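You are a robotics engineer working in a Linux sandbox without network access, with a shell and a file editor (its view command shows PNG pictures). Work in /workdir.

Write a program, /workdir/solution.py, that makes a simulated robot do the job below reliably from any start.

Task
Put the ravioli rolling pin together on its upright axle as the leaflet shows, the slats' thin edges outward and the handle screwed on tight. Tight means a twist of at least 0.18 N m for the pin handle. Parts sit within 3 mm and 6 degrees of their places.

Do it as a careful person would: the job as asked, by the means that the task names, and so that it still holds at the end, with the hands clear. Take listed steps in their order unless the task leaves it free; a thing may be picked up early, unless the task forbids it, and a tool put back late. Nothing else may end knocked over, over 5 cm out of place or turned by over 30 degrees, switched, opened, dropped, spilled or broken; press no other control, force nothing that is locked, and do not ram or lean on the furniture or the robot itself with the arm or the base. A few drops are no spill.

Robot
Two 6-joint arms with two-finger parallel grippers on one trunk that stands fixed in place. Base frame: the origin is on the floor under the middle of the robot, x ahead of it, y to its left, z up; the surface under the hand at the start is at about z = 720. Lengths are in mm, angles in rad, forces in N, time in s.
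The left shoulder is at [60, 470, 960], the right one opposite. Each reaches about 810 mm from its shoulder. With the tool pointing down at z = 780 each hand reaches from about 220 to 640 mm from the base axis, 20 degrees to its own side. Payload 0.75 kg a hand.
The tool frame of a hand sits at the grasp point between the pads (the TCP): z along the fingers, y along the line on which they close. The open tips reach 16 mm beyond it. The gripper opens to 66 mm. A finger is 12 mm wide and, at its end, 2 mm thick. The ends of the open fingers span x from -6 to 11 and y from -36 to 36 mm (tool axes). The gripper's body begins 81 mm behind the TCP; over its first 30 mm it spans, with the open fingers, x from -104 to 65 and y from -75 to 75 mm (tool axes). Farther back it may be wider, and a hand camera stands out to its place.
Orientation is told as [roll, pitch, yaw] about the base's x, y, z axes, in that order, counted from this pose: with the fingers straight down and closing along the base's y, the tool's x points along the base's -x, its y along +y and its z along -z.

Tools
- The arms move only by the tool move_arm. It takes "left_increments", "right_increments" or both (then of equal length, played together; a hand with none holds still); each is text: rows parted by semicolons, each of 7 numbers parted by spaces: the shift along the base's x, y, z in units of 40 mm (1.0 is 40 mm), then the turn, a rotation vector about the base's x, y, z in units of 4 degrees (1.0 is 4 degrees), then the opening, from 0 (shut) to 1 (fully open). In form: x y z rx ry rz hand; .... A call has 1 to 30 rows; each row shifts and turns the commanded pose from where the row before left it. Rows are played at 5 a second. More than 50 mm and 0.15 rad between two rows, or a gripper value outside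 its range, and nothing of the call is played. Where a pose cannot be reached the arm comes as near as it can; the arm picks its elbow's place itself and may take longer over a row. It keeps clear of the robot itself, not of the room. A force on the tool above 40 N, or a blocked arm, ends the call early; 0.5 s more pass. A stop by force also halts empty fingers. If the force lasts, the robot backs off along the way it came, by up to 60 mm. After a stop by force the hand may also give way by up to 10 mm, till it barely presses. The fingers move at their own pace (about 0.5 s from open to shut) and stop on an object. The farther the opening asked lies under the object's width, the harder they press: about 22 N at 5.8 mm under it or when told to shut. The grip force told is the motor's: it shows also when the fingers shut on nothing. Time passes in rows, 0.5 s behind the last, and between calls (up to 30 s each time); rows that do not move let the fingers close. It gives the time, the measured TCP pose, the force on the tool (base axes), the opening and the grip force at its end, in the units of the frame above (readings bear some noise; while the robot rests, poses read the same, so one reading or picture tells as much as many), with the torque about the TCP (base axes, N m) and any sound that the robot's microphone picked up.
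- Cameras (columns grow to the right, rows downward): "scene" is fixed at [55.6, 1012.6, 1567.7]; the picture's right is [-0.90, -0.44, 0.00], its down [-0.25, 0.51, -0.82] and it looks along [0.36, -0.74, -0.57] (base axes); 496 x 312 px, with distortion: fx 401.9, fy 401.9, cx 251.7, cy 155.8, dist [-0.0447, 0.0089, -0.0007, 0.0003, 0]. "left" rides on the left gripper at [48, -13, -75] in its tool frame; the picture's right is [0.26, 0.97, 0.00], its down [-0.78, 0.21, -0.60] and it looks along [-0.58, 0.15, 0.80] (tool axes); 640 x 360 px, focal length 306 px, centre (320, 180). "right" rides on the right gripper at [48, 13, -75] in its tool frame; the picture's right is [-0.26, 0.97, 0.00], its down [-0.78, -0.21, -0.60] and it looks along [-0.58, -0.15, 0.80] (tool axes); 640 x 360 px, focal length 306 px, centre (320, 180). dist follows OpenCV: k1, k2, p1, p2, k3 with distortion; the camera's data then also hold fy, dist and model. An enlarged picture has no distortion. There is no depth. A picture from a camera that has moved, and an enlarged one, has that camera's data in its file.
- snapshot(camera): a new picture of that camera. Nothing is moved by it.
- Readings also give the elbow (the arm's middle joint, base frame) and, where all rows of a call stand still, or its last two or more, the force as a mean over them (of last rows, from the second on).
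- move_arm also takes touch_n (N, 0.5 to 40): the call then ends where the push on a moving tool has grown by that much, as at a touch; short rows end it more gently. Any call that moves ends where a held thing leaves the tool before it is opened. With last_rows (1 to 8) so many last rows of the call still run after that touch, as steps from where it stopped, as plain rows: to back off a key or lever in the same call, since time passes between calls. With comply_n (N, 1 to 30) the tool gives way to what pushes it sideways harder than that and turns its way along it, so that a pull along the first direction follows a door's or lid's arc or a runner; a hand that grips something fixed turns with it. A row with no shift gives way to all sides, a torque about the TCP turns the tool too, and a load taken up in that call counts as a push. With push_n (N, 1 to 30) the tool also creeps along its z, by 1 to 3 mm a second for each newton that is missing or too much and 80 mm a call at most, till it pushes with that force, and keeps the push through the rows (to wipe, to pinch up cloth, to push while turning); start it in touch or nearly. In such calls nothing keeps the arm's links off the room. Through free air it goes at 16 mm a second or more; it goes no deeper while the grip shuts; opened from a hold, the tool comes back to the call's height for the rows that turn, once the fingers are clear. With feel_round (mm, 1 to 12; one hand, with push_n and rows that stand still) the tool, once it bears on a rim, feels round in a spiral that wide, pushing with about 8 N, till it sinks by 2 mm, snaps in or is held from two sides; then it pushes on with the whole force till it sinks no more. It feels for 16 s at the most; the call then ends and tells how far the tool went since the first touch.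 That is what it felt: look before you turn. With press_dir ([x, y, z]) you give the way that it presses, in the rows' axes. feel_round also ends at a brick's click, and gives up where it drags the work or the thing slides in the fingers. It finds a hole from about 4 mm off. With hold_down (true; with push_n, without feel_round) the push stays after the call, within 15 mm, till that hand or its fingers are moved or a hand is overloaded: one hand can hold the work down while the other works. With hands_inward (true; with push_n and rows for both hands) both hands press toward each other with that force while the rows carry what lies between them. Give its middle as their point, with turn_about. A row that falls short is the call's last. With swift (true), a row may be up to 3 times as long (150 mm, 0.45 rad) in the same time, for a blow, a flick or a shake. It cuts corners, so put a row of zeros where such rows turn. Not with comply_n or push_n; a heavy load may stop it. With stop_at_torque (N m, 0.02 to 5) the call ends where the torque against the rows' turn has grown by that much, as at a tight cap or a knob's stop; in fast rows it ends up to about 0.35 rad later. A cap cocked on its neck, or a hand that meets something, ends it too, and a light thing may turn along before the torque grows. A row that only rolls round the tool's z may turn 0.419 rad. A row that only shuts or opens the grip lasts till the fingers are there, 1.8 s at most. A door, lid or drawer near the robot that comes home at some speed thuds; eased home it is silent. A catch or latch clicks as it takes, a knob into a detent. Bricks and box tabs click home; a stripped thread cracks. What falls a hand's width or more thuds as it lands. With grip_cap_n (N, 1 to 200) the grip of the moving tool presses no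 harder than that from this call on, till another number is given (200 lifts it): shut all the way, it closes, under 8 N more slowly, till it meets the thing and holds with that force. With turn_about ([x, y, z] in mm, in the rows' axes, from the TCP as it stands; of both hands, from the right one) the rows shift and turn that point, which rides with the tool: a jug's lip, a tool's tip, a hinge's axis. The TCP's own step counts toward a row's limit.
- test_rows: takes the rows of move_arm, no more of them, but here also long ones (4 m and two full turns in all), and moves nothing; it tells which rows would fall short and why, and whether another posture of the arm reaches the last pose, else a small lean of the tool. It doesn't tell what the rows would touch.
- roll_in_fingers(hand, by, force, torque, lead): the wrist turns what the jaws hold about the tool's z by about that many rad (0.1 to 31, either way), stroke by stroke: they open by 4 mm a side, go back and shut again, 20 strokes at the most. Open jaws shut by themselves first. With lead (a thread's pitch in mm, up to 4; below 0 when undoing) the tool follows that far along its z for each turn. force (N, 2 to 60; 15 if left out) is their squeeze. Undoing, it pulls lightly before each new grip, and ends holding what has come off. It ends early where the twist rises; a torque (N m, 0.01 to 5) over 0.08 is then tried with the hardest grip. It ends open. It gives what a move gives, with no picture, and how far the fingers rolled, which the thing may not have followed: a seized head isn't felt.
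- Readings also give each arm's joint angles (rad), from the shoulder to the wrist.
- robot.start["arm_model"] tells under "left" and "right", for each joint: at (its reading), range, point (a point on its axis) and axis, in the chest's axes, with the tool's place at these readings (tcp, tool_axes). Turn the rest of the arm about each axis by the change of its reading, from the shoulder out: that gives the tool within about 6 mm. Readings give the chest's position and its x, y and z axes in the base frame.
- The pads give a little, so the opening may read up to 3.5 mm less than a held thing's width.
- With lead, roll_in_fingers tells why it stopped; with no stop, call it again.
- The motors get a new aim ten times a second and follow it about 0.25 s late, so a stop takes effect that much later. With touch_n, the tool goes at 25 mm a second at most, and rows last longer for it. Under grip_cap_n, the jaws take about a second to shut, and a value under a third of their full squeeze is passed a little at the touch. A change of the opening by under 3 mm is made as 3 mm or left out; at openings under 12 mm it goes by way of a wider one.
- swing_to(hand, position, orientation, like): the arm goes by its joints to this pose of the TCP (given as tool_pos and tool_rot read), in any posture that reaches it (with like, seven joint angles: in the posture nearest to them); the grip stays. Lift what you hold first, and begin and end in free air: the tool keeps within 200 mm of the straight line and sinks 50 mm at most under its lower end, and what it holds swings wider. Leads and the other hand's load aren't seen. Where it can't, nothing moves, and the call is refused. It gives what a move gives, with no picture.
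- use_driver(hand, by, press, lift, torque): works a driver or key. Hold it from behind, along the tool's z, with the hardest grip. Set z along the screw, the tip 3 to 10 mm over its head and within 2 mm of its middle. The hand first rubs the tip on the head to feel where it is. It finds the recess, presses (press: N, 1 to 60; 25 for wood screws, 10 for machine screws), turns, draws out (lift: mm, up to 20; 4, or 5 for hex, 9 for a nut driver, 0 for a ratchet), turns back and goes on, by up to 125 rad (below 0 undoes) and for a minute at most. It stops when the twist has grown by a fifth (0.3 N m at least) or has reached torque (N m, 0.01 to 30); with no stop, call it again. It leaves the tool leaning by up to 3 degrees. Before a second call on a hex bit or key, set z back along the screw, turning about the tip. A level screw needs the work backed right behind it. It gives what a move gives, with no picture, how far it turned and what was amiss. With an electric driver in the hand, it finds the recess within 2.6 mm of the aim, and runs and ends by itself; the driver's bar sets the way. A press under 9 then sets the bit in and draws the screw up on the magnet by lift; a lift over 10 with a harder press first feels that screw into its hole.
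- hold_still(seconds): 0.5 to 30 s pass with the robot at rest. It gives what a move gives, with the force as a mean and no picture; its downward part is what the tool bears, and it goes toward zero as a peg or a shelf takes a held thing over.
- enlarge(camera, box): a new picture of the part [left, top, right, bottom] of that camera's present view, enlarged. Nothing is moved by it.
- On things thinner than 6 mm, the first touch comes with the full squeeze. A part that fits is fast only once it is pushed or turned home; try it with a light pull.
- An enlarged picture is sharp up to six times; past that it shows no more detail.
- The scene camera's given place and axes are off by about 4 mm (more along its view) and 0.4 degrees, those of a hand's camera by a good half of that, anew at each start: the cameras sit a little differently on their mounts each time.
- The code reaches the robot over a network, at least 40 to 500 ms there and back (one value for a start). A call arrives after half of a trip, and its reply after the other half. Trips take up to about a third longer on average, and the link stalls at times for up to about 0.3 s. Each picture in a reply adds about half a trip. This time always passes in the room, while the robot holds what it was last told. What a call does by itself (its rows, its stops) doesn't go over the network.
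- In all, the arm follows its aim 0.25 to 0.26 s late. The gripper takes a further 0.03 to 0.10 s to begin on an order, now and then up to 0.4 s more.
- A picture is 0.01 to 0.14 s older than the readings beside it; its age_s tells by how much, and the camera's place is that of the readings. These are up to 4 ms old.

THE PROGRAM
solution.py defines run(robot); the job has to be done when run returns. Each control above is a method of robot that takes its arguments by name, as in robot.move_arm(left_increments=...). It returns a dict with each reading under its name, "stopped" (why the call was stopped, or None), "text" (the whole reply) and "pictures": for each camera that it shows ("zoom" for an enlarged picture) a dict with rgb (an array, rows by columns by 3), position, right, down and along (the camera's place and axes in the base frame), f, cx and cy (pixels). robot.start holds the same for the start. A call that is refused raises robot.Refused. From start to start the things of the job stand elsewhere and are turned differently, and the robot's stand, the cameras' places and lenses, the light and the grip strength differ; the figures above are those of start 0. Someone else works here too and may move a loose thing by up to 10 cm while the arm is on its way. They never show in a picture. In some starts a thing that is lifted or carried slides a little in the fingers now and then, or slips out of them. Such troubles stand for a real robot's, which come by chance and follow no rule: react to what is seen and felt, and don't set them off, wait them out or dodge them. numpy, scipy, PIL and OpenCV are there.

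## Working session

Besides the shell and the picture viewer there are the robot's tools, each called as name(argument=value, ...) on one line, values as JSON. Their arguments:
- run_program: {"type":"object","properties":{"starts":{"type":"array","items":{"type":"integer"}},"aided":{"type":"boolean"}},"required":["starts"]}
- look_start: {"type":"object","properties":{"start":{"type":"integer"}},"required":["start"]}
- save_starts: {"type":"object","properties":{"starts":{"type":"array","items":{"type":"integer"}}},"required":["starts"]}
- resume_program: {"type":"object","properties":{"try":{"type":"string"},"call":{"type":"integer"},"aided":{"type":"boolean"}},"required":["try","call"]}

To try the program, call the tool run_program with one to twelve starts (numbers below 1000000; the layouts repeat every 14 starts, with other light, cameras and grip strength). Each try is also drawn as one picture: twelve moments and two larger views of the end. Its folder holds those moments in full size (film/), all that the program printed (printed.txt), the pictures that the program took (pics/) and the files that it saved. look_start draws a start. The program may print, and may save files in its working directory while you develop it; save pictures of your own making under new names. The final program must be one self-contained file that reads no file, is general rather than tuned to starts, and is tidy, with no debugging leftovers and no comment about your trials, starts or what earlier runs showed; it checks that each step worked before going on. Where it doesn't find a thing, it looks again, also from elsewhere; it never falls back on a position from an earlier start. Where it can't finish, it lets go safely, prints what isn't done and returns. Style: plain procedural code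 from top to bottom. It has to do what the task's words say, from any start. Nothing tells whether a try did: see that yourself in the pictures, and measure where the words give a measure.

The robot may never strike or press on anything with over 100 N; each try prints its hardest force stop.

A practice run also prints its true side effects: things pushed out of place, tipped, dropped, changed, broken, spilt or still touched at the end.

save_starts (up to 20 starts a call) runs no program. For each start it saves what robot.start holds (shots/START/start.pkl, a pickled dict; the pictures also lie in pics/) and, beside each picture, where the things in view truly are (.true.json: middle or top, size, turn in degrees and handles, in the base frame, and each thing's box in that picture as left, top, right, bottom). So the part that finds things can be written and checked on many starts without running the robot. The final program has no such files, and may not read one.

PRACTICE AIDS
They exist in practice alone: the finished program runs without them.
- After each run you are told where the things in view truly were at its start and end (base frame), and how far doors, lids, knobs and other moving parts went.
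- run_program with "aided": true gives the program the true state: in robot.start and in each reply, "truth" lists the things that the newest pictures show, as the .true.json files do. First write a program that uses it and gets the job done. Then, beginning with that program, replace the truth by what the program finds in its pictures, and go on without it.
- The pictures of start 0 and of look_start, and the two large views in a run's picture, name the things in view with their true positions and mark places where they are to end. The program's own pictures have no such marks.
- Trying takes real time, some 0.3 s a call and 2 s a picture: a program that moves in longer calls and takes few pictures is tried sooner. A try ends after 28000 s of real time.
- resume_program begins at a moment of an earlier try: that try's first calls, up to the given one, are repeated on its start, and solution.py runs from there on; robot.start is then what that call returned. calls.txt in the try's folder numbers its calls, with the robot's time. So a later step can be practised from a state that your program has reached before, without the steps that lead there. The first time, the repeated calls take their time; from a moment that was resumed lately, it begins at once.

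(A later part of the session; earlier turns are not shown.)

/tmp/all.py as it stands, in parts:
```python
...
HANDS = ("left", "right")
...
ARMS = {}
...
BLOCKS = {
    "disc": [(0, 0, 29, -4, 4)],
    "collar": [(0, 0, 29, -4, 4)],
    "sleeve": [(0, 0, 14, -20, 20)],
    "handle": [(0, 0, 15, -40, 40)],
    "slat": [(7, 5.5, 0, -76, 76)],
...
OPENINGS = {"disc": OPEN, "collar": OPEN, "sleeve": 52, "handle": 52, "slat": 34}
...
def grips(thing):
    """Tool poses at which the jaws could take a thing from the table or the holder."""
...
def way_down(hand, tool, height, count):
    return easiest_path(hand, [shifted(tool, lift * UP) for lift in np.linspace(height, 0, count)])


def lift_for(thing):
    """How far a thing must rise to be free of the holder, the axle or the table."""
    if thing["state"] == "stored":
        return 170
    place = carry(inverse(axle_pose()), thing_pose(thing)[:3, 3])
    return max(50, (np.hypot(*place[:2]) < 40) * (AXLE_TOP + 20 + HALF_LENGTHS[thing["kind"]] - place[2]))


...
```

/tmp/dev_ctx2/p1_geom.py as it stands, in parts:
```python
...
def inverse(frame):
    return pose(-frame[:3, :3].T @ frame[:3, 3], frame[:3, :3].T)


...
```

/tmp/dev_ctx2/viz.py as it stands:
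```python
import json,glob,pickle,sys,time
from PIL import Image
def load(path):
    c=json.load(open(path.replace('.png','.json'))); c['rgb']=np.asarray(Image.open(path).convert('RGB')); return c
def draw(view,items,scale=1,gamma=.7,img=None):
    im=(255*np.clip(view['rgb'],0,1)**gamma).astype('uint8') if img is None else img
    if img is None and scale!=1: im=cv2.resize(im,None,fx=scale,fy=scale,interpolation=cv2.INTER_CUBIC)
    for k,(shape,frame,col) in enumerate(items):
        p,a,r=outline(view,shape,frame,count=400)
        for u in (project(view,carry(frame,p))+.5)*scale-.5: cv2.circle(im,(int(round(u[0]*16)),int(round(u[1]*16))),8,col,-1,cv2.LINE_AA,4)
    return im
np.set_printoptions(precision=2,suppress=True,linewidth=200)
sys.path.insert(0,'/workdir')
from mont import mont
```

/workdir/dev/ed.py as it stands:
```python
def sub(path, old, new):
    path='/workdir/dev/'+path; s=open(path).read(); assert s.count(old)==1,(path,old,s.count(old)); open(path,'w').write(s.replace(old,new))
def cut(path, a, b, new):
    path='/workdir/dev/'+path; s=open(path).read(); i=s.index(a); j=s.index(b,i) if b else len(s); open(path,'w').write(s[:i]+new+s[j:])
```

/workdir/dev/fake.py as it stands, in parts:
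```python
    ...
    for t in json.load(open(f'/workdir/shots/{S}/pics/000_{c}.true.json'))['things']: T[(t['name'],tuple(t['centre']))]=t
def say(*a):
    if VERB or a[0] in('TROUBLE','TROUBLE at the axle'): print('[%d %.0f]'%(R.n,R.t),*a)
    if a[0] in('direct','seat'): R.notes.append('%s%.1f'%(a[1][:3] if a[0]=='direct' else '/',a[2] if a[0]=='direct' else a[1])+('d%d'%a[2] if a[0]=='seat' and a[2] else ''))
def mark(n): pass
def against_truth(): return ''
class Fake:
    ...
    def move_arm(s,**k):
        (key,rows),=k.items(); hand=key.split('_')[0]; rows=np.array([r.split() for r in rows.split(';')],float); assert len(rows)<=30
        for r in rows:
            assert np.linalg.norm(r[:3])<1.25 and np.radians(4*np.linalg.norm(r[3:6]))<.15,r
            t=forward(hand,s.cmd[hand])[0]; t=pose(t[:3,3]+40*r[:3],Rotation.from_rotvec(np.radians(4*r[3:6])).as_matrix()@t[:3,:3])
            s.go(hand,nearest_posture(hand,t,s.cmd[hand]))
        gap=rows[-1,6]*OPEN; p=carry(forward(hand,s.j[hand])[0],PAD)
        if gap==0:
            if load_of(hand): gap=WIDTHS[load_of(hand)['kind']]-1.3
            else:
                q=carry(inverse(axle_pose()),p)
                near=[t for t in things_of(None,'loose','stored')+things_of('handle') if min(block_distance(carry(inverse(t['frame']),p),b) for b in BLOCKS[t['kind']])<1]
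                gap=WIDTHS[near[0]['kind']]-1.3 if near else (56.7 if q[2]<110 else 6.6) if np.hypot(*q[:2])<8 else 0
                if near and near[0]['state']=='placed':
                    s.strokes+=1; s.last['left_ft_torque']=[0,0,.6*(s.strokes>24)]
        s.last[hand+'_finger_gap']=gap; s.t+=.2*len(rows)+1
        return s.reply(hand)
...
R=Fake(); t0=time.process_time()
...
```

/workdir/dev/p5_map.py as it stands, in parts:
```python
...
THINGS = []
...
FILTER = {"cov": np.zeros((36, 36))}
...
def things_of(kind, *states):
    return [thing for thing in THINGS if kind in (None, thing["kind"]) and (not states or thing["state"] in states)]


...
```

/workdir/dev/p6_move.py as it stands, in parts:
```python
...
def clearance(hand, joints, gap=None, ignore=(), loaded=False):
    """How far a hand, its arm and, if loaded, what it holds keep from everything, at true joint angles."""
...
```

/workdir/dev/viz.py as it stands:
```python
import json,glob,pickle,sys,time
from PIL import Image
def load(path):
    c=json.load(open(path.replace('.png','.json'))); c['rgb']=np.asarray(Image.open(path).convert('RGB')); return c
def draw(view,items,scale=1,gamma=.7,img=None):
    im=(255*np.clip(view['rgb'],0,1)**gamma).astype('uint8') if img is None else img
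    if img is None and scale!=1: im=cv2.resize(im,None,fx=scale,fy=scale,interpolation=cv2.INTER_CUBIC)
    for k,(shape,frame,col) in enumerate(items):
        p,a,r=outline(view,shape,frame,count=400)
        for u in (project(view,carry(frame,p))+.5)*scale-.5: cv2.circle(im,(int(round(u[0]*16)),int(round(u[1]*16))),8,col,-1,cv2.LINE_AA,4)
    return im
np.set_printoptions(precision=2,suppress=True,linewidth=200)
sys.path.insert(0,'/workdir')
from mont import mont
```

```bash
cd /workdir
python3 - <<'E'
import json
import numpy as np
for s in range(14):
    T={}
    for c in ['scene','left','right']:
        for t in json.load(open(f'/workdir/shots/{s}/pics/000_{c}.true.json'))['things']: T[(t['name'],tuple(t['centre']))]=t
    o=[]
    for k in sorted(T):
        t=T[k]; n=t['name'].split()[-1][:3]
        if n in('sla','lea'): continue
        o.append('%s(%d,%d%s)'%(n,*t['centre'][:2],',%d'%t['yaw'] if n in('hol','han') else ''))
    print(s,' '.join(o),'slatyaw',[t['yaw'] for t in T.values() if t['name']=='long slat'][:1])
E
```

```text
0 col(670,119) dis(329,-289) dis(343,-105) dis(476,-106) dis(579,-175) axl(535,20) han(351,142,177) hol(505,180,-90) sle(251,324) sle(562,340) sle(676,270) slatyaw [-180.0]
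1 col(540,390) dis(289,-7) dis(391,98) dis(448,-110) dis(555,-200) axl(535,20) han(471,291,139) hol(512,167,-91) sle(337,176) sle(343,391) sle(628,177) slatyaw [179.0]
2 col(509,409) dis(359,43) dis(365,-265) dis(496,-71) dis(627,264) axl(535,70) han(368,493,-169) hol(470,265,-105) sle(357,135) sle(587,435) sle(614,169) slatyaw [165.0]
3 col(498,461) dis(316,22) dis(385,-330) dis(495,-99) dis(509,-194) axl(535,20) han(613,349,-43) hol(563,182,-111) sle(311,215) sle(434,199) sle(468,148) slatyaw [159.0]
4 col(411,-8) dis(306,-89) dis(378,134) dis(401,-200) dis(533,-130) axl(535,20) han(294,305,-14) hol(536,196,-82) sle(261,213) sle(455,332) sle(612,372) slatyaw [-172.0]
5 col(506,339) dis(309,-32) dis(421,-16) dis(451,-119) dis(460,-269) axl(535,20) han(627,148,-40) hol(488,157,-100) sle(315,126) sle(607,415) sle(631,328) slatyaw [170.0]
6 col(624,85) dis(316,-98) dis(402,-17) dis(527,-130) dis(688,-168) axl(535,20) han(322,103,95) hol(485,144,-81) sle(365,204) sle(605,344) sle(609,190) slatyaw [-171.0]
7 col(300,213) dis(343,64) dis(345,-59) dis(427,-175) dis(600,-309) axl(535,70) han(420,191,-155) sle(526,444) sle(560,552) sle(562,383) slatyaw [159.0]
8 col(628,107) dis(363,-234) dis(481,-100) dis(614,-311) dis(628,-96) axl(535,20) han(470,477,-60) hol(494,196,-90) sle(389,322) sle(438,105) sle(501,305) slatyaw [180.0]
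9 col(392,285) dis(365,-207) dis(374,-36) dis(524,-314) dis(578,-125) axl(535,20) han(548,281,174) hol(527,167,-127) sle(384,118) sle(527,366) sle(645,355) slatyaw [143.0]
10 col(634,134) dis(349,-58) dis(358,47) dis(424,-239) dis(634,-252) axl(535,20) han(561,368,-153) hol(508,201,-93) sle(386,254) sle(475,341) sle(617,459) slatyaw [177.0]
11 col(631,376) dis(234,-153) dis(392,-107) dis(399,85) dis(580,-34) axl(535,70) han(621,246,28) hol(505,230,-90) sle(412,219) sle(481,493) sle(670,127) slatyaw [180.0]
12 col(561,361) dis(318,-147) dis(348,49) dis(556,-278) dis(575,-115) axl(535,20) han(292,197,75) hol(527,182,-56) sle(405,300) sle(645,128) sle(657,283) slatyaw [-146.0]
13 col(441,298) dis(339,-44) dis(436,-20) dis(500,-215) dis(644,-230) axl(535,20) han(499,396,-6) hol(600,183,-53) sle(464,459) sle(466,185) sle(650,440) slatyaw [-143.0]
```

```bash
cd /workdir && python3 - <<'E'
exec(open('/workdir/dev/ed.py').read())
sub('fake.py',"for b in BLOCKS[t['kind']])<1]","for b in BLOCKS[t['kind']])<4]")
sub('fake.py',"def say(*a):","""if S==7: T[('slat holder',())]=dict(name='slat holder',centre=[*np.mean([t['centre'][:2] for t in T.values() if t['name']=='long slat'],axis=0),747],yaw=159-270,tilt=0)
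def say(*a):""")
sub('fake.py',"    if VERB or a[0] in('TROUBLE','TROUBLE at the axle'): print('[%d %.0f]'%(R.n,R.t),*a)","""    if VERB or a[0] in('TROUBLE','TROUBLE at the axle'): print('[%d %.0f]'%(R.n,R.t),*a)
    if a[0]=='TROUBLE':
        pickle.dump(dict(THINGS=THINGS,FILTER=FILTER,ARMS=ARMS),open('/tmp/trouble%d.pkl'%S,'wb')); R.troubles=getattr(R,'troubles',0)+1
        if R.troubles>2: raise KeyError('enough')""")
E
export OMP_NUM_THREADS=1 OPENBLAS_NUM_THREADS=1; for s in 0 1 3 6 7 8 9 10 12; do echo $s; done | xargs -P2 -I{} sh -c 'timeout 280 python3 dev/fake.py {} > /tmp/fake{}.txt 2>&1'; for i in 0 1 3 6 7 8 9 10 12; do grep -h "TROUBLE\|^start\|^The\|lacks" /tmp/fake$i.txt | uniq | cut -c1-330; done
cat > dev/t18.py <<'E'
exec(open('/workdir/dev/lib.py').read())
np.set_printoptions(precision=2,suppress=True,linewidth=200)
S,kind=int(sys.argv[1]),sys.argv[2]
d=pickle.load(open('/tmp/trouble%d.pkl'%S,'rb')); THINGS[:]=d['THINGS']; FILTER.update(d['FILTER']); ARMS.update(d['ARMS'])
for t in things_of(kind,'loose','stored'):
  for hand in HANDS:
    o=[]
    for tool in grips(t):
        lift=lift_for(t); ease,path=way_down(hand,tool,lift,int(lift/12))
        if ease>0:
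            room=clearance(hand,path,OPENINGS[kind],[t]); o.append((round(min(room.min(),room[0]-12),1),round(room.min(),1),round(room[0],1),round(ease,2),round(np.degrees(np.arctan2(tool[1,2],tool[0,2]))),round(np.degrees(np.arccos(-tool[2,2]))),bool(tool[2,0]>0)))
    print(t['frame'][:3,3],hand,len(o),[tuple(float(x) for x in e) for e in sorted(o,reverse=True)[:5]])
E
python3 dev/t18.py 1 sleeve;python3 dev/t18.py 12 sleeve;python3 dev/t18.py 10 collar;python3 dev/t18.py 3 slat;python3 dev/t18.py 9 slat
```

```text
The pin is together; its handle is tight at 0.21 N m.
start 0 calls 561 pics 159 sim 1372 cpu 18 dis4.0 /1.8d70 sle4.7 /2.2 dis0.0 dis4.5 /2.0d13 sle4.8 /2.2 dis0.0 dis4.9 /2.2 sle4.7 /2.2 dis0.0 dis4.1 /2.2 sla4.3 /1.9d35 sla4.4 /1.9d35 sla4.4 /1.9d35 sla4.4 /1.9d35 col3.0 /1.5 han4.9 /2.2
    say("TROUBLE", trouble)
[128 294] TROUBLE no hand can reach the sleeve
start 1 calls 128 pics 50 sim 294 cpu 9 dis4.3 /1.8d70 sle4.7 /2.2 dis4.5 /2.0d13 sle4.8 /2.2 dis4.1 /2.2 sle0.0 sle0.0 sle0.0
    say("TROUBLE", trouble)
[297 663] TROUBLE no hand can reach the slat
start 3 calls 297 pics 103 sim 663 cpu 14 dis4.3 /1.8d70 sle4.7 /2.2 dis0.0 dis4.6 /2.0d13 sle4.8 /2.2 dis0.0 dis4.9 /2.2 sle4.9 /2.2 dis0.0 dis4.9 /2.2 sla3.6 /1.9d35 sla0.0 sla0.0 sla0.0
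    say("TROUBLE", trouble)
[428 961] TROUBLE no hand can reach the collar
start 6 calls 428 pics 129 sim 961 cpu 13 dis4.3 /1.8d70 sle4.7 /2.2 dis3.6 /1.5d13 sle4.8 /2.2 dis0.0 dis4.8 /2.2 sle4.8 /2.2 dis0.0 dis4.9 /2.1 sla4.3 /1.9d35 sla4.4 /1.9d35 sla4.4 /1.9d35 sla4.4 /1.9d35 col0.0 col0.0 col0.0
    say("TROUBLE", trouble)
[225 504] TROUBLE no hand can reach the slat
start 7 calls 225 pics 85 sim 504 cpu 16 dis4.3 /1.8d70 sle4.7 /2.2 dis4.5 /2.0d13 sle4.8 /2.2 dis0.0 dis4.9 /2.2 sle4.9 /2.2 dis0.0 dis4.9 /2.2 sla0.0 sla0.0 sla0.0
The pin is together; its handle is tight at 0.20 N m.
start 8 calls 567 pics 159 sim 1385 cpu 22 dis2.1 /1.0d52 sle4.7 /2.2 dis0.0 dis4.5 /2.0d13 sle4.8 /2.2 dis0.0 dis4.8 /2.2 sle4.9 /2.2 dis0.0 dis4.9 /2.2 sla4.3 /1.9d35 sla4.4 /1.9d35 sla4.4 /1.9d35 sla4.4 /1.9d35 col2.0 /0.9 han4.9 /2.2
    say("TROUBLE", trouble)
[244 545] TROUBLE no hand can reach the slat
start 9 calls 244 pics 92 sim 545 cpu 16 dis4.3 /1.8d70 sle4.7 /2.2 dis0.0 dis4.6 /2.0d13 sle4.8 /2.2 dis0.0 dis4.9 /2.2 sle4.9 /2.2 dis0.0 dis4.9 /2.2 sla0.0 sla0.0 sla0.0
    say("TROUBLE", trouble)
[433 971] TROUBLE no hand can reach the collar
start 10 calls 433 pics 129 sim 971 cpu 20 dis4.3 /1.8d70 sle4.7 /2.2 dis4.5 /2.0d13 sle4.8 /2.2 dis0.0 dis4.9 /2.2 sle4.9 /2.2 dis0.0 dis4.9 /2.2 sla4.3 /1.9d35 sla4.4 /1.9d35 sla4.4 /1.9d35 sla4.4 /1.9d35 col0.0 col0.0 col0.0
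    say("TROUBLE", trouble)
[160 361] TROUBLE no hand can reach the sleeve
start 12 calls 160 pics 57 sim 361 cpu 9 dis4.3 /1.8d70 sle4.7 /2.2 dis4.0 /2.0d13 sle4.8 /2.2 dis0.0 dis4.9 /2.2 sle0.0 sle0.0 sle0.0
[628. 177. 740.] left 81 [(-0.4, 0.5, 11.6, 0.23, -83.0, 45.0, 0.0), (-0.8, 0.5, 11.2, 0.23, -83.0, 45.0, 1.0), (-7.0, -7.0, 5.0, 0.47, -75.0, 45.0, 1.0), (-7.9, 1.7, 4.1, 0.22, -83.0, 35.0, 1.0), (-9.1, -0.4, 2.9, 0.5, -45.0, 20.0, 0.0)]
[628. 177. 740.] right 0 []
[645. 128. 740.] left 38 [(-24.7, -24.4, -12.7, 0.47, -15.0, 35.0, 0.0), (-25.7, -14.1, -13.7, 0.39, -53.0, 35.0, 0.0), (-26.7, -24.4, -14.7, 0.48, -45.0, 35.0, 0.0), (-27.1, -17.6, -15.1, 0.24, 0.0, 35.0, 0.0), (-29.4, -21.5, -17.4, 0.38, -8.0, 35.0, 0.0)]
[645. 128. 740.] right 0 []
[634. 134. 724.] left 38 [(-8.3, -5.7, 3.7, 0.24, 7.0, 40.0, 1.0), (-8.4, -5.5, 3.6, 0.25, 7.0, 40.0, 0.0), (-8.5, -8.5, 35.0, 0.32, -53.0, 30.0, 0.0), (-8.6, -8.6, 37.1, 0.4, -45.0, 30.0, 0.0), (-8.9, -8.9, 40.7, 0.44, -38.0, 30.0, 0.0)]
[634. 134. 724.] right 0 []
[599. 199. 804.] left 0 []
[599. 199. 804.] right 0 []
[527. 166. 804.] left 8 [(-1.1, -1.1, 123.6, 0.81, -111.0, 55.0, 1.0), (-3.5, -3.5, 123.6, 0.79, -111.0, 55.0, 0.0), (-4.5, -4.5, 95.5, 0.55, -111.0, 78.0, 1.0), (-4.9, -4.9, 123.4, 0.86, -111.0, 62.0, 1.0), (-4.9, -4.9, 114.4, 0.76, -111.0, 70.0, 1.0)]
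[527. 166. 804.] right 0 []
[579. 146. 804.] left 0 []
[579. 146. 804.] right 0 []
[522. 206. 804.] left 8 [(-0.3, -0.3, 75.0, 0.54, 53.0, 55.0, 1.0), (-2.7, -2.7, 98.5, 0.53, 53.0, 55.0, 0.0), (-3.7, -3.7, 52.1, 0.36, 53.0, 78.0, 1.0), (-4.0, -4.0, 56.2, 0.46, 53.0, 70.0, 1.0), (-4.1, -4.1, 64.8, 0.53, 53.0, 62.0, 1.0)]
[522. 206. 804.] right 0 []
[566. 172. 804.] left 0 []
[566. 172. 804.] right 0 []
[488. 161. 804.] left 0 []
[488. 161. 804.] right 0 []
[533. 127. 804.] left 0 []
[533. 127. 804.] right 0 []
```

```bash
cd /workdir && ls && ls dev && wc -l dev/p*.py; nproc
```

```text
__pycache__
build.sh
dev
mont.py
pics
runs
shots
solution.py
start0
tab.py
v.py
cal.pkl
e1.py
e2.py
e3.py
ed.py
fake.py
k0.py
lib.py
meas.py
p1_geom.py
p2_shapes.py
p3_edges.py
p4_arm.py
p5_map.py
p6_move.py
p7_look.py
p8_work.py
p9_run.py
t1.py
t10.py
t11.py
t12.py
t13.py
t14.py
t15.py
t16.py
t17.py
t18.py
t2.py
t3.py
t4.py
t5.py
t6.py
t7.py
t8.py
t9.py
viz.py
wrap.py
x1.py
x10.py
x11.py
x2.py
x3.py
x4.py
x5.py
x6.py
x7.py
x8.py
x9.py
   57 dev/p1_geom.py
  100 dev/p2_shapes.py
  164 dev/p3_edges.py
  108 dev/p4_arm.py
  378 dev/p5_map.py
  262 dev/p6_move.py
  107 dev/p7_look.py
  609 dev/p8_work.py
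   99 dev/p9_run.py
 1884 total
2
```

```bash
cd /workdir && cat dev/p1_geom.py dev/p2_shapes.py dev/p4_arm.py
```

```text
import itertools

import cv2
import numpy as np
from numpy.linalg import inv as inverse
from scipy.spatial.transform import Rotation

# ---------------------------------------------------------------- poses (4 x 4, mm and rad)

UP = np.array([0.0, 0.0, 1.0])
TOOL_DOWN = np.diag([-1.0, 1.0, -1.0])


def pose(position=(0, 0, 0), axes=np.eye(3)):
    result = np.eye(4)
    result[:3, :3], result[:3, 3] = axes, position
    return result


def turn(axis, angle):
    """Rotation matrices about axis 0, 1 or 2; angle may be an array."""
    result = np.zeros(np.shape(angle) + (3, 3))
    a, b = (axis + 1) % 3, (axis + 2) % 3
    result[..., axis, axis] = 1
    result[..., a, a] = result[..., b, b] = np.cos(angle)
    result[..., b, a] = np.sin(angle)
    result[..., a, b] = -np.sin(angle)
    return result


def carry(frame, points):
    return np.asarray(points, float) @ frame[:3, :3].T + frame[:3, 3]


def nudge(frame, step):
    """The frame shifted by step[:3] and turned by step[3:], in its own axes."""
    return frame @ pose(step[:3], cv2.Rodrigues(np.array(step[3:], float))[0])


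def offset(frame, other):
    """The step that nudges frame onto other."""
    between = inverse(frame) @ other
    return np.r_[between[:3, 3], Rotation.from_matrix(between[:3, :3]).as_rotvec()]


def shifted(frame, shift):
    return pose(frame[:3, 3] + shift, frame[:3, :3])


def unit(vectors):
    return vectors / (np.linalg.norm(vectors, axis=-1, keepdims=True) + 1e-12)


def tool_axes(azimuth, lean, camera_above):
    """Tool axes that lean from straight down toward an azimuth, the jaws closing level."""
    return turn(2, azimuth) @ turn(1, np.pi - lean) @ turn(2, np.pi * camera_above)

# ---------------------------------------------------------------- shapes of the parts


def loft(rings):
    """A surface through rings of points: up the outside, then down the inside.

    It holds each edge with the normals of its two faces, and triangles to test what it hides.
    A flat band may be any polygon with holes: its triangles carry signs that cancel outside it.
    """
    rings = np.array(rings, float)
    ahead = np.roll(rings, -1, axis=1)
    a, b, c, d = rings[:-1], ahead[:-1], ahead[1:], rings[1:]
    normals = np.cross(c - a, d - b)
    flat = np.ptp(np.concatenate([a, d], axis=1)[..., 2], axis=1) < 1e-9
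    normals[flat] = normals[flat].sum(axis=1, keepdims=True) * UP
    normals = unit(normals)
    count = len(normals) - (not np.allclose(rings[0], rings[-1]))
    edges = np.concatenate([
        np.stack([a, d, normals, np.roll(normals, 1, axis=1)], axis=2),
        np.stack([d, c, normals, np.roll(normals, -1, axis=0)], axis=2)[:count]]).reshape(-1, 4, 3)
    faces = np.concatenate([np.stack([a, b, c, normals], axis=2), np.stack([a, c, d, normals], axis=2)]).reshape(-1, 4, 3)
    area = np.einsum("ij,ij->i", np.cross(faces[:, 1] - faces[:, 0], faces[:, 2] - faces[:, 0]), faces[:, 3])
    real = (np.linalg.norm(edges[:, 1] - edges[:, 0], axis=1) > 1e-6) & (np.einsum("ij,ij->i", edges[:, 2], edges[:, 3]) < 0.99999)
    return {"edges": edges[real], "faces": faces[abs(area) > 1e-6], "signs": np.sign(area[abs(area) > 1e-6])}


def joined(*shapes):
    return {key: np.concatenate([shape[key] for shape in shapes]) for key in shapes[0]}


def moved(shape, frame):
    edges, faces = shape["edges"] @ frame[:3, :3].T, shape["faces"] @ frame[:3, :3].T
    edges[:, :2] += frame[:3, 3]
    faces[:, :3] += frame[:3, 3]
    return {"edges": edges, "faces": faces, "signs": shape["signs"]}


def ring(outline, z):
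    return np.c_[np.array(outline, float), np.full(len(outline), z)]


def fourfold(quarter):
    return np.vstack([np.array(quarter, float) @ turn(2, k * np.pi / 2)[:2, :2].T for k in range(4)])


def circle(radius, count=32):
    angles = np.arange(count) * 2 * np.pi / count
    return radius * np.c_[np.cos(angles), np.sin(angles)]


def lathe(profile):
    return loft([ring(circle(radius), z) for radius, z in profile])


def prism(levels):
    """A closed solid through (outline, z) levels."""
    middle = [np.tile(np.mean(levels[i][0], axis=0), (len(levels[i][0]), 1)) for i in (0, -1)]
    return loft([ring(middle[0], levels[0][1])] + [ring(*level) for level in levels] + [ring(middle[1], levels[-1][1])])


def disc_shape():
    arc = np.linspace(0.092, np.pi / 2 - 0.092, 8)
    rim = fourfold(np.vstack([[(15.2, -5.8), (15.2, 5.8)], 29 * np.c_[np.cos(arc), np.sin(arc)]]))
    hole = fourfold(np.c_[np.full(10, 7.15), np.linspace(-7.15, 7.15, 11)[:-1]])
    return loft([ring(rim, -4), ring(rim, 4), ring(hole, 4), ring(hole, -4), ring(rim, -4)])


def slat_shape():
    body = [(-7, -5.5), (7, -2), (7, 2), (-7, 5.5)]
    end = [(-5.3, -4), (5.3, -1.1), (5.3, 1.1), (-5.3, 4)]
    return prism([(end, -75.8), (body, -70.3), (body, 70.3), (end, 75.8)])


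def axle_shape():
    stand = [(0, 0), (50, 0), (50, 7.6), (27, 7.6), (27, 57.3), (13, 57.3), (13, 64), (10.5, 76), (15, 88)]
    shaft, top = fourfold([(6.95, -6), (6.95, 6)]), fourfold([(5, -4.1), (5, 4.1)])
    return joined(lathe(stand + [(29, 88), (29, 96), (0, 96)]), prism([(shaft, 96), (shaft, 250.6), (top, 253.7)]),
                  lathe([(0, 253.7), (3.75, 253.7), (3.75, 268), (3, 270), (0, 270)]))


def finger_shape(side, whole):
    """A finger in the tool's axes, from its pad: all of it, or only the straight end."""
    levels = [(-66, -25, 29, 7, 33), (-57, -25, 33, 7, 33), (-47, -25, 29, 6, 30)][:3 * whole]
    levels += [(-36, -20.3, 17.8, 5.2, 24.7), (16, -1.8, 9, 0, 0.05)]
    return prism([(np.array([(x0, y0 * side), (x1, y0 * side), (x1, y1 * side), (x0, y1 * side)])[::side], z)
                  for z, x0, x1, y0, y1 in levels])


FINGERS = {side: finger_shape(side, True) for side in (1, -1)}
FINGER_ENDS = {side: finger_shape(side, False) for side in (1, -1)}
SHAPES = {
    "disc": disc_shape(),
    "slat": slat_shape(),
    "axle": axle_shape(),
    "sleeve": lathe([(14, -20), (14, 20), (9.5, 20), (9.5, -20), (14, -20)]),
    "collar": lathe([(29, -4), (29, 4), (9.5, 4), (9.5, -4), (29, -4)]),
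    "handle": lathe([(0, -40), (15, -40), (10.5, -28), (13, -16), (13, 34), (9.5, 40), (0, 40)]),
    "holder": prism([(fourfold([(50, 50)]), 0), (fourfold([(50, 50)]), 55)]),
}

# ---------------------------------------------------------------- the arms' geometry

HANDS = ("left", "right")
UPPER_ARM, FOREARM, WRIST = np.array([60.0, 0.0, 300.0]), 300.0, 199.6
TABLE = 720.0
OPEN = 66.0
ARMS = {}


def forward(hand, joints):
    """Tool poses, and elbows, for joint angles (... x 6)."""
    q, mirror = np.moveaxis(np.asarray(joints, float), -1, 0), ARMS[hand]["mirror"]
    axes = turn(2, mirror * q[0]) @ turn(1, q[1])
    elbow = ARMS[hand]["shoulder"] + axes @ UPPER_ARM
    axes = axes @ turn(1, q[2])
    wrist = elbow + FOREARM * axes[..., 2]
    axes = axes @ turn(2, mirror * q[3]) @ turn(1, q[4]) @ turn(2, mirror * q[5])
    tools = np.zeros(axes.shape[:-2] + (4, 4))
    tools[..., :3, :3], tools[..., :3, 3], tools[..., 3, 3] = axes, wrist + WRIST * axes[..., 2], 1
    return tools, elbow


def postures(hand, tool):
    """Both sets of joint angles that give a tool pose, whatever the joints' limits; none out of reach."""
    mirror, upper = ARMS[hand]["mirror"], np.linalg.norm(UPPER_ARM)
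    wrist = tool[:3, 3] - WRIST * tool[:3, 2] - ARMS[hand]["shoulder"]
    cosine = (wrist @ wrist - upper ** 2 - FOREARM ** 2) / (2 * upper * FOREARM)
    if abs(cosine) >= 1:
        return []
    bend, crank, waist = np.arccos(cosine), np.arctan2(UPPER_ARM[0], UPPER_ARM[2]), np.arctan2(wrist[1], wrist[0])
    raised = np.arctan2(np.hypot(*wrist[:2]), wrist[2]) - np.arctan2(FOREARM * np.sin(bend), upper + FOREARM * cosine)
    rest = (turn(2, waist) @ turn(1, raised + bend)).T @ tool[:3, :3]
    return [np.array([mirror * waist, raised - crank, bend + crank,
                      mirror * np.arctan2(side * rest[1, 2], side * rest[0, 2]),
                      side * np.arccos(np.clip(rest[2, 2], -1, 1)),
                      mirror * np.arctan2(side * rest[2, 1], -side * rest[2, 0])]) for side in (1, -1)]


def nearest_posture(hand, tool, like):
    """The joint angles for a tool pose that follow on from like; None out of reach."""
    options = [like + (q - like + np.pi) % (2 * np.pi) - np.pi for q in postures(hand, tool)]
    return min(options, key=lambda q: abs(q - like).sum(), default=None)


def joint_room(hand, joints):
    """How far the joints are from their limits and from a stretched elbow."""
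    limits = ARMS[hand]["limits"]
    return np.minimum(np.minimum(joints - limits[:, 0], limits[:, 1] - joints).min(axis=-1), joints[..., 2] - 0.35)


def joint_slopes(hand, joints):
    """The nudge of the tool for each joint's turn: 6 x 6."""
    tool = forward(hand, joints)[0]
    return np.array([offset(tool, other) for other in forward(hand, joints + 1e-5 * np.eye(6))[0]]).T / 1e-5


# ---------------------------------------------------------------- keeping clear of things

# Balls (x, y, z, radius) in the tool's axes; a finger's y counts from its pad.
FINGER_BALLS = np.array([(-1, 1, 15, 1), (3.5, 1, 15, 1), (8, 1, 15, 1), (-2, 2, 10.5, 1.7), (8, 2, 10.5, 1.7),
                         (-3.3, 3.5, 4, 2.6), (8.4, 3.5, 4, 2.6), (-5, 5.8, -4, 4), (8, 5.8, -4, 4), (-7, 8.6, -14, 5.7),
                         (8.5, 8.6, -14, 5.7), (-9, 12, -26, 8), (8, 12, -26, 8), (-12, 16, -40, 11), (9, 16, -40, 11),
                         (-13, 20, -58, 13), (20, 20, -56, 13), (0, 20, -72, 14)])
BODY_BALLS = np.array([(x, y, -96, 17) for x in (-12, 12) for y in (-60, -36, -12, 12, 36, 60)]
                      + [(-83, y, -108, 26) for y in (-10, 10)] + [(-45, 0, -125, 18), (35, 0, -100, 14)]
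                      + [(53, y, -82, 12) for y in (-14, 14)] + [(0, 0, z, 36) for z in (-130, -165, -200)], float)

# Upright rounded blocks (half x, half y, rounding, bottom, top) in a thing's own axes.
BLOCKS = {
    "disc": [(0, 0, 29, -4, 4)],
    "collar": [(0, 0, 29, -4, 4)],
    "sleeve": [(0, 0, 14, -20, 20)],
    "handle": [(0, 0, 15, -40, 40)],
    "slat": [(7, 5.5, 0, -76, 76)],
    "holder": [(50, 50, 0, 0, 55)],
    "axle": [(0, 0, 50, 0, 8), (0, 0, 29, 0, 96), (7, 7, 0, 0, 254), (0, 0, 4, 0, 270)],
}


def block_distance(points, block):
    half_x, half_y, rounding, bottom, top = block
    aside = np.hypot(np.maximum(abs(points[..., 0]) - half_x, 0), np.maximum(abs(points[..., 1]) - half_y, 0)) - rounding
    beyond = np.maximum(bottom - points[..., 2], points[..., 2] - top)
    return np.where((aside > 0) & (beyond > 0), np.hypot(aside, beyond), np.maximum(aside, beyond))


def hand_balls(gap):
    fingers = FINGER_BALLS + [0, gap / 2, 0, 0]
    return np.vstack([fingers, fingers * [1, -1, 1, 1], BODY_BALLS])


def arm_balls(hand, joints, balls):
    """Centres (... x n x 3) and radii of the balls that ride on the tool and of the arm's links."""
    tools, elbow = forward(hand, joints)
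    riding = balls[:, :3] @ np.swapaxes(tools[..., :3, :3], -1, -2) + tools[..., None, :3, 3]
    wrist = tools[..., :3, 3] - WRIST * tools[..., :3, 2]
    links = [wrist + share * (elbow - wrist) for share in np.linspace(0.12, 1, 7)]
    return np.concatenate([riding, np.stack(links, axis=-2)], axis=-2), np.r_[balls[:, 3], np.full(7, 38.0)]


def room_distance(points):
    """Distance to the table, the robot's platform and bases, and the leaning leaflet and wall."""
    x, y, z = np.moveaxis(points, -1, 0)
    platform = np.hypot(np.maximum(x - 185, 0), np.maximum(z - 838, 0))
    bases = [block_distance(points - arm["shoulder"], (0, 0, 75, -130, 40)) for arm in ARMS.values()]
    leaflet = np.minimum(np.maximum(0.8 * (715 - x) + 0.6 * (z - TABLE), z - 1000), 900 - x)
    return np.minimum.reduce([z - TABLE, platform, leaflet, *bases])
```

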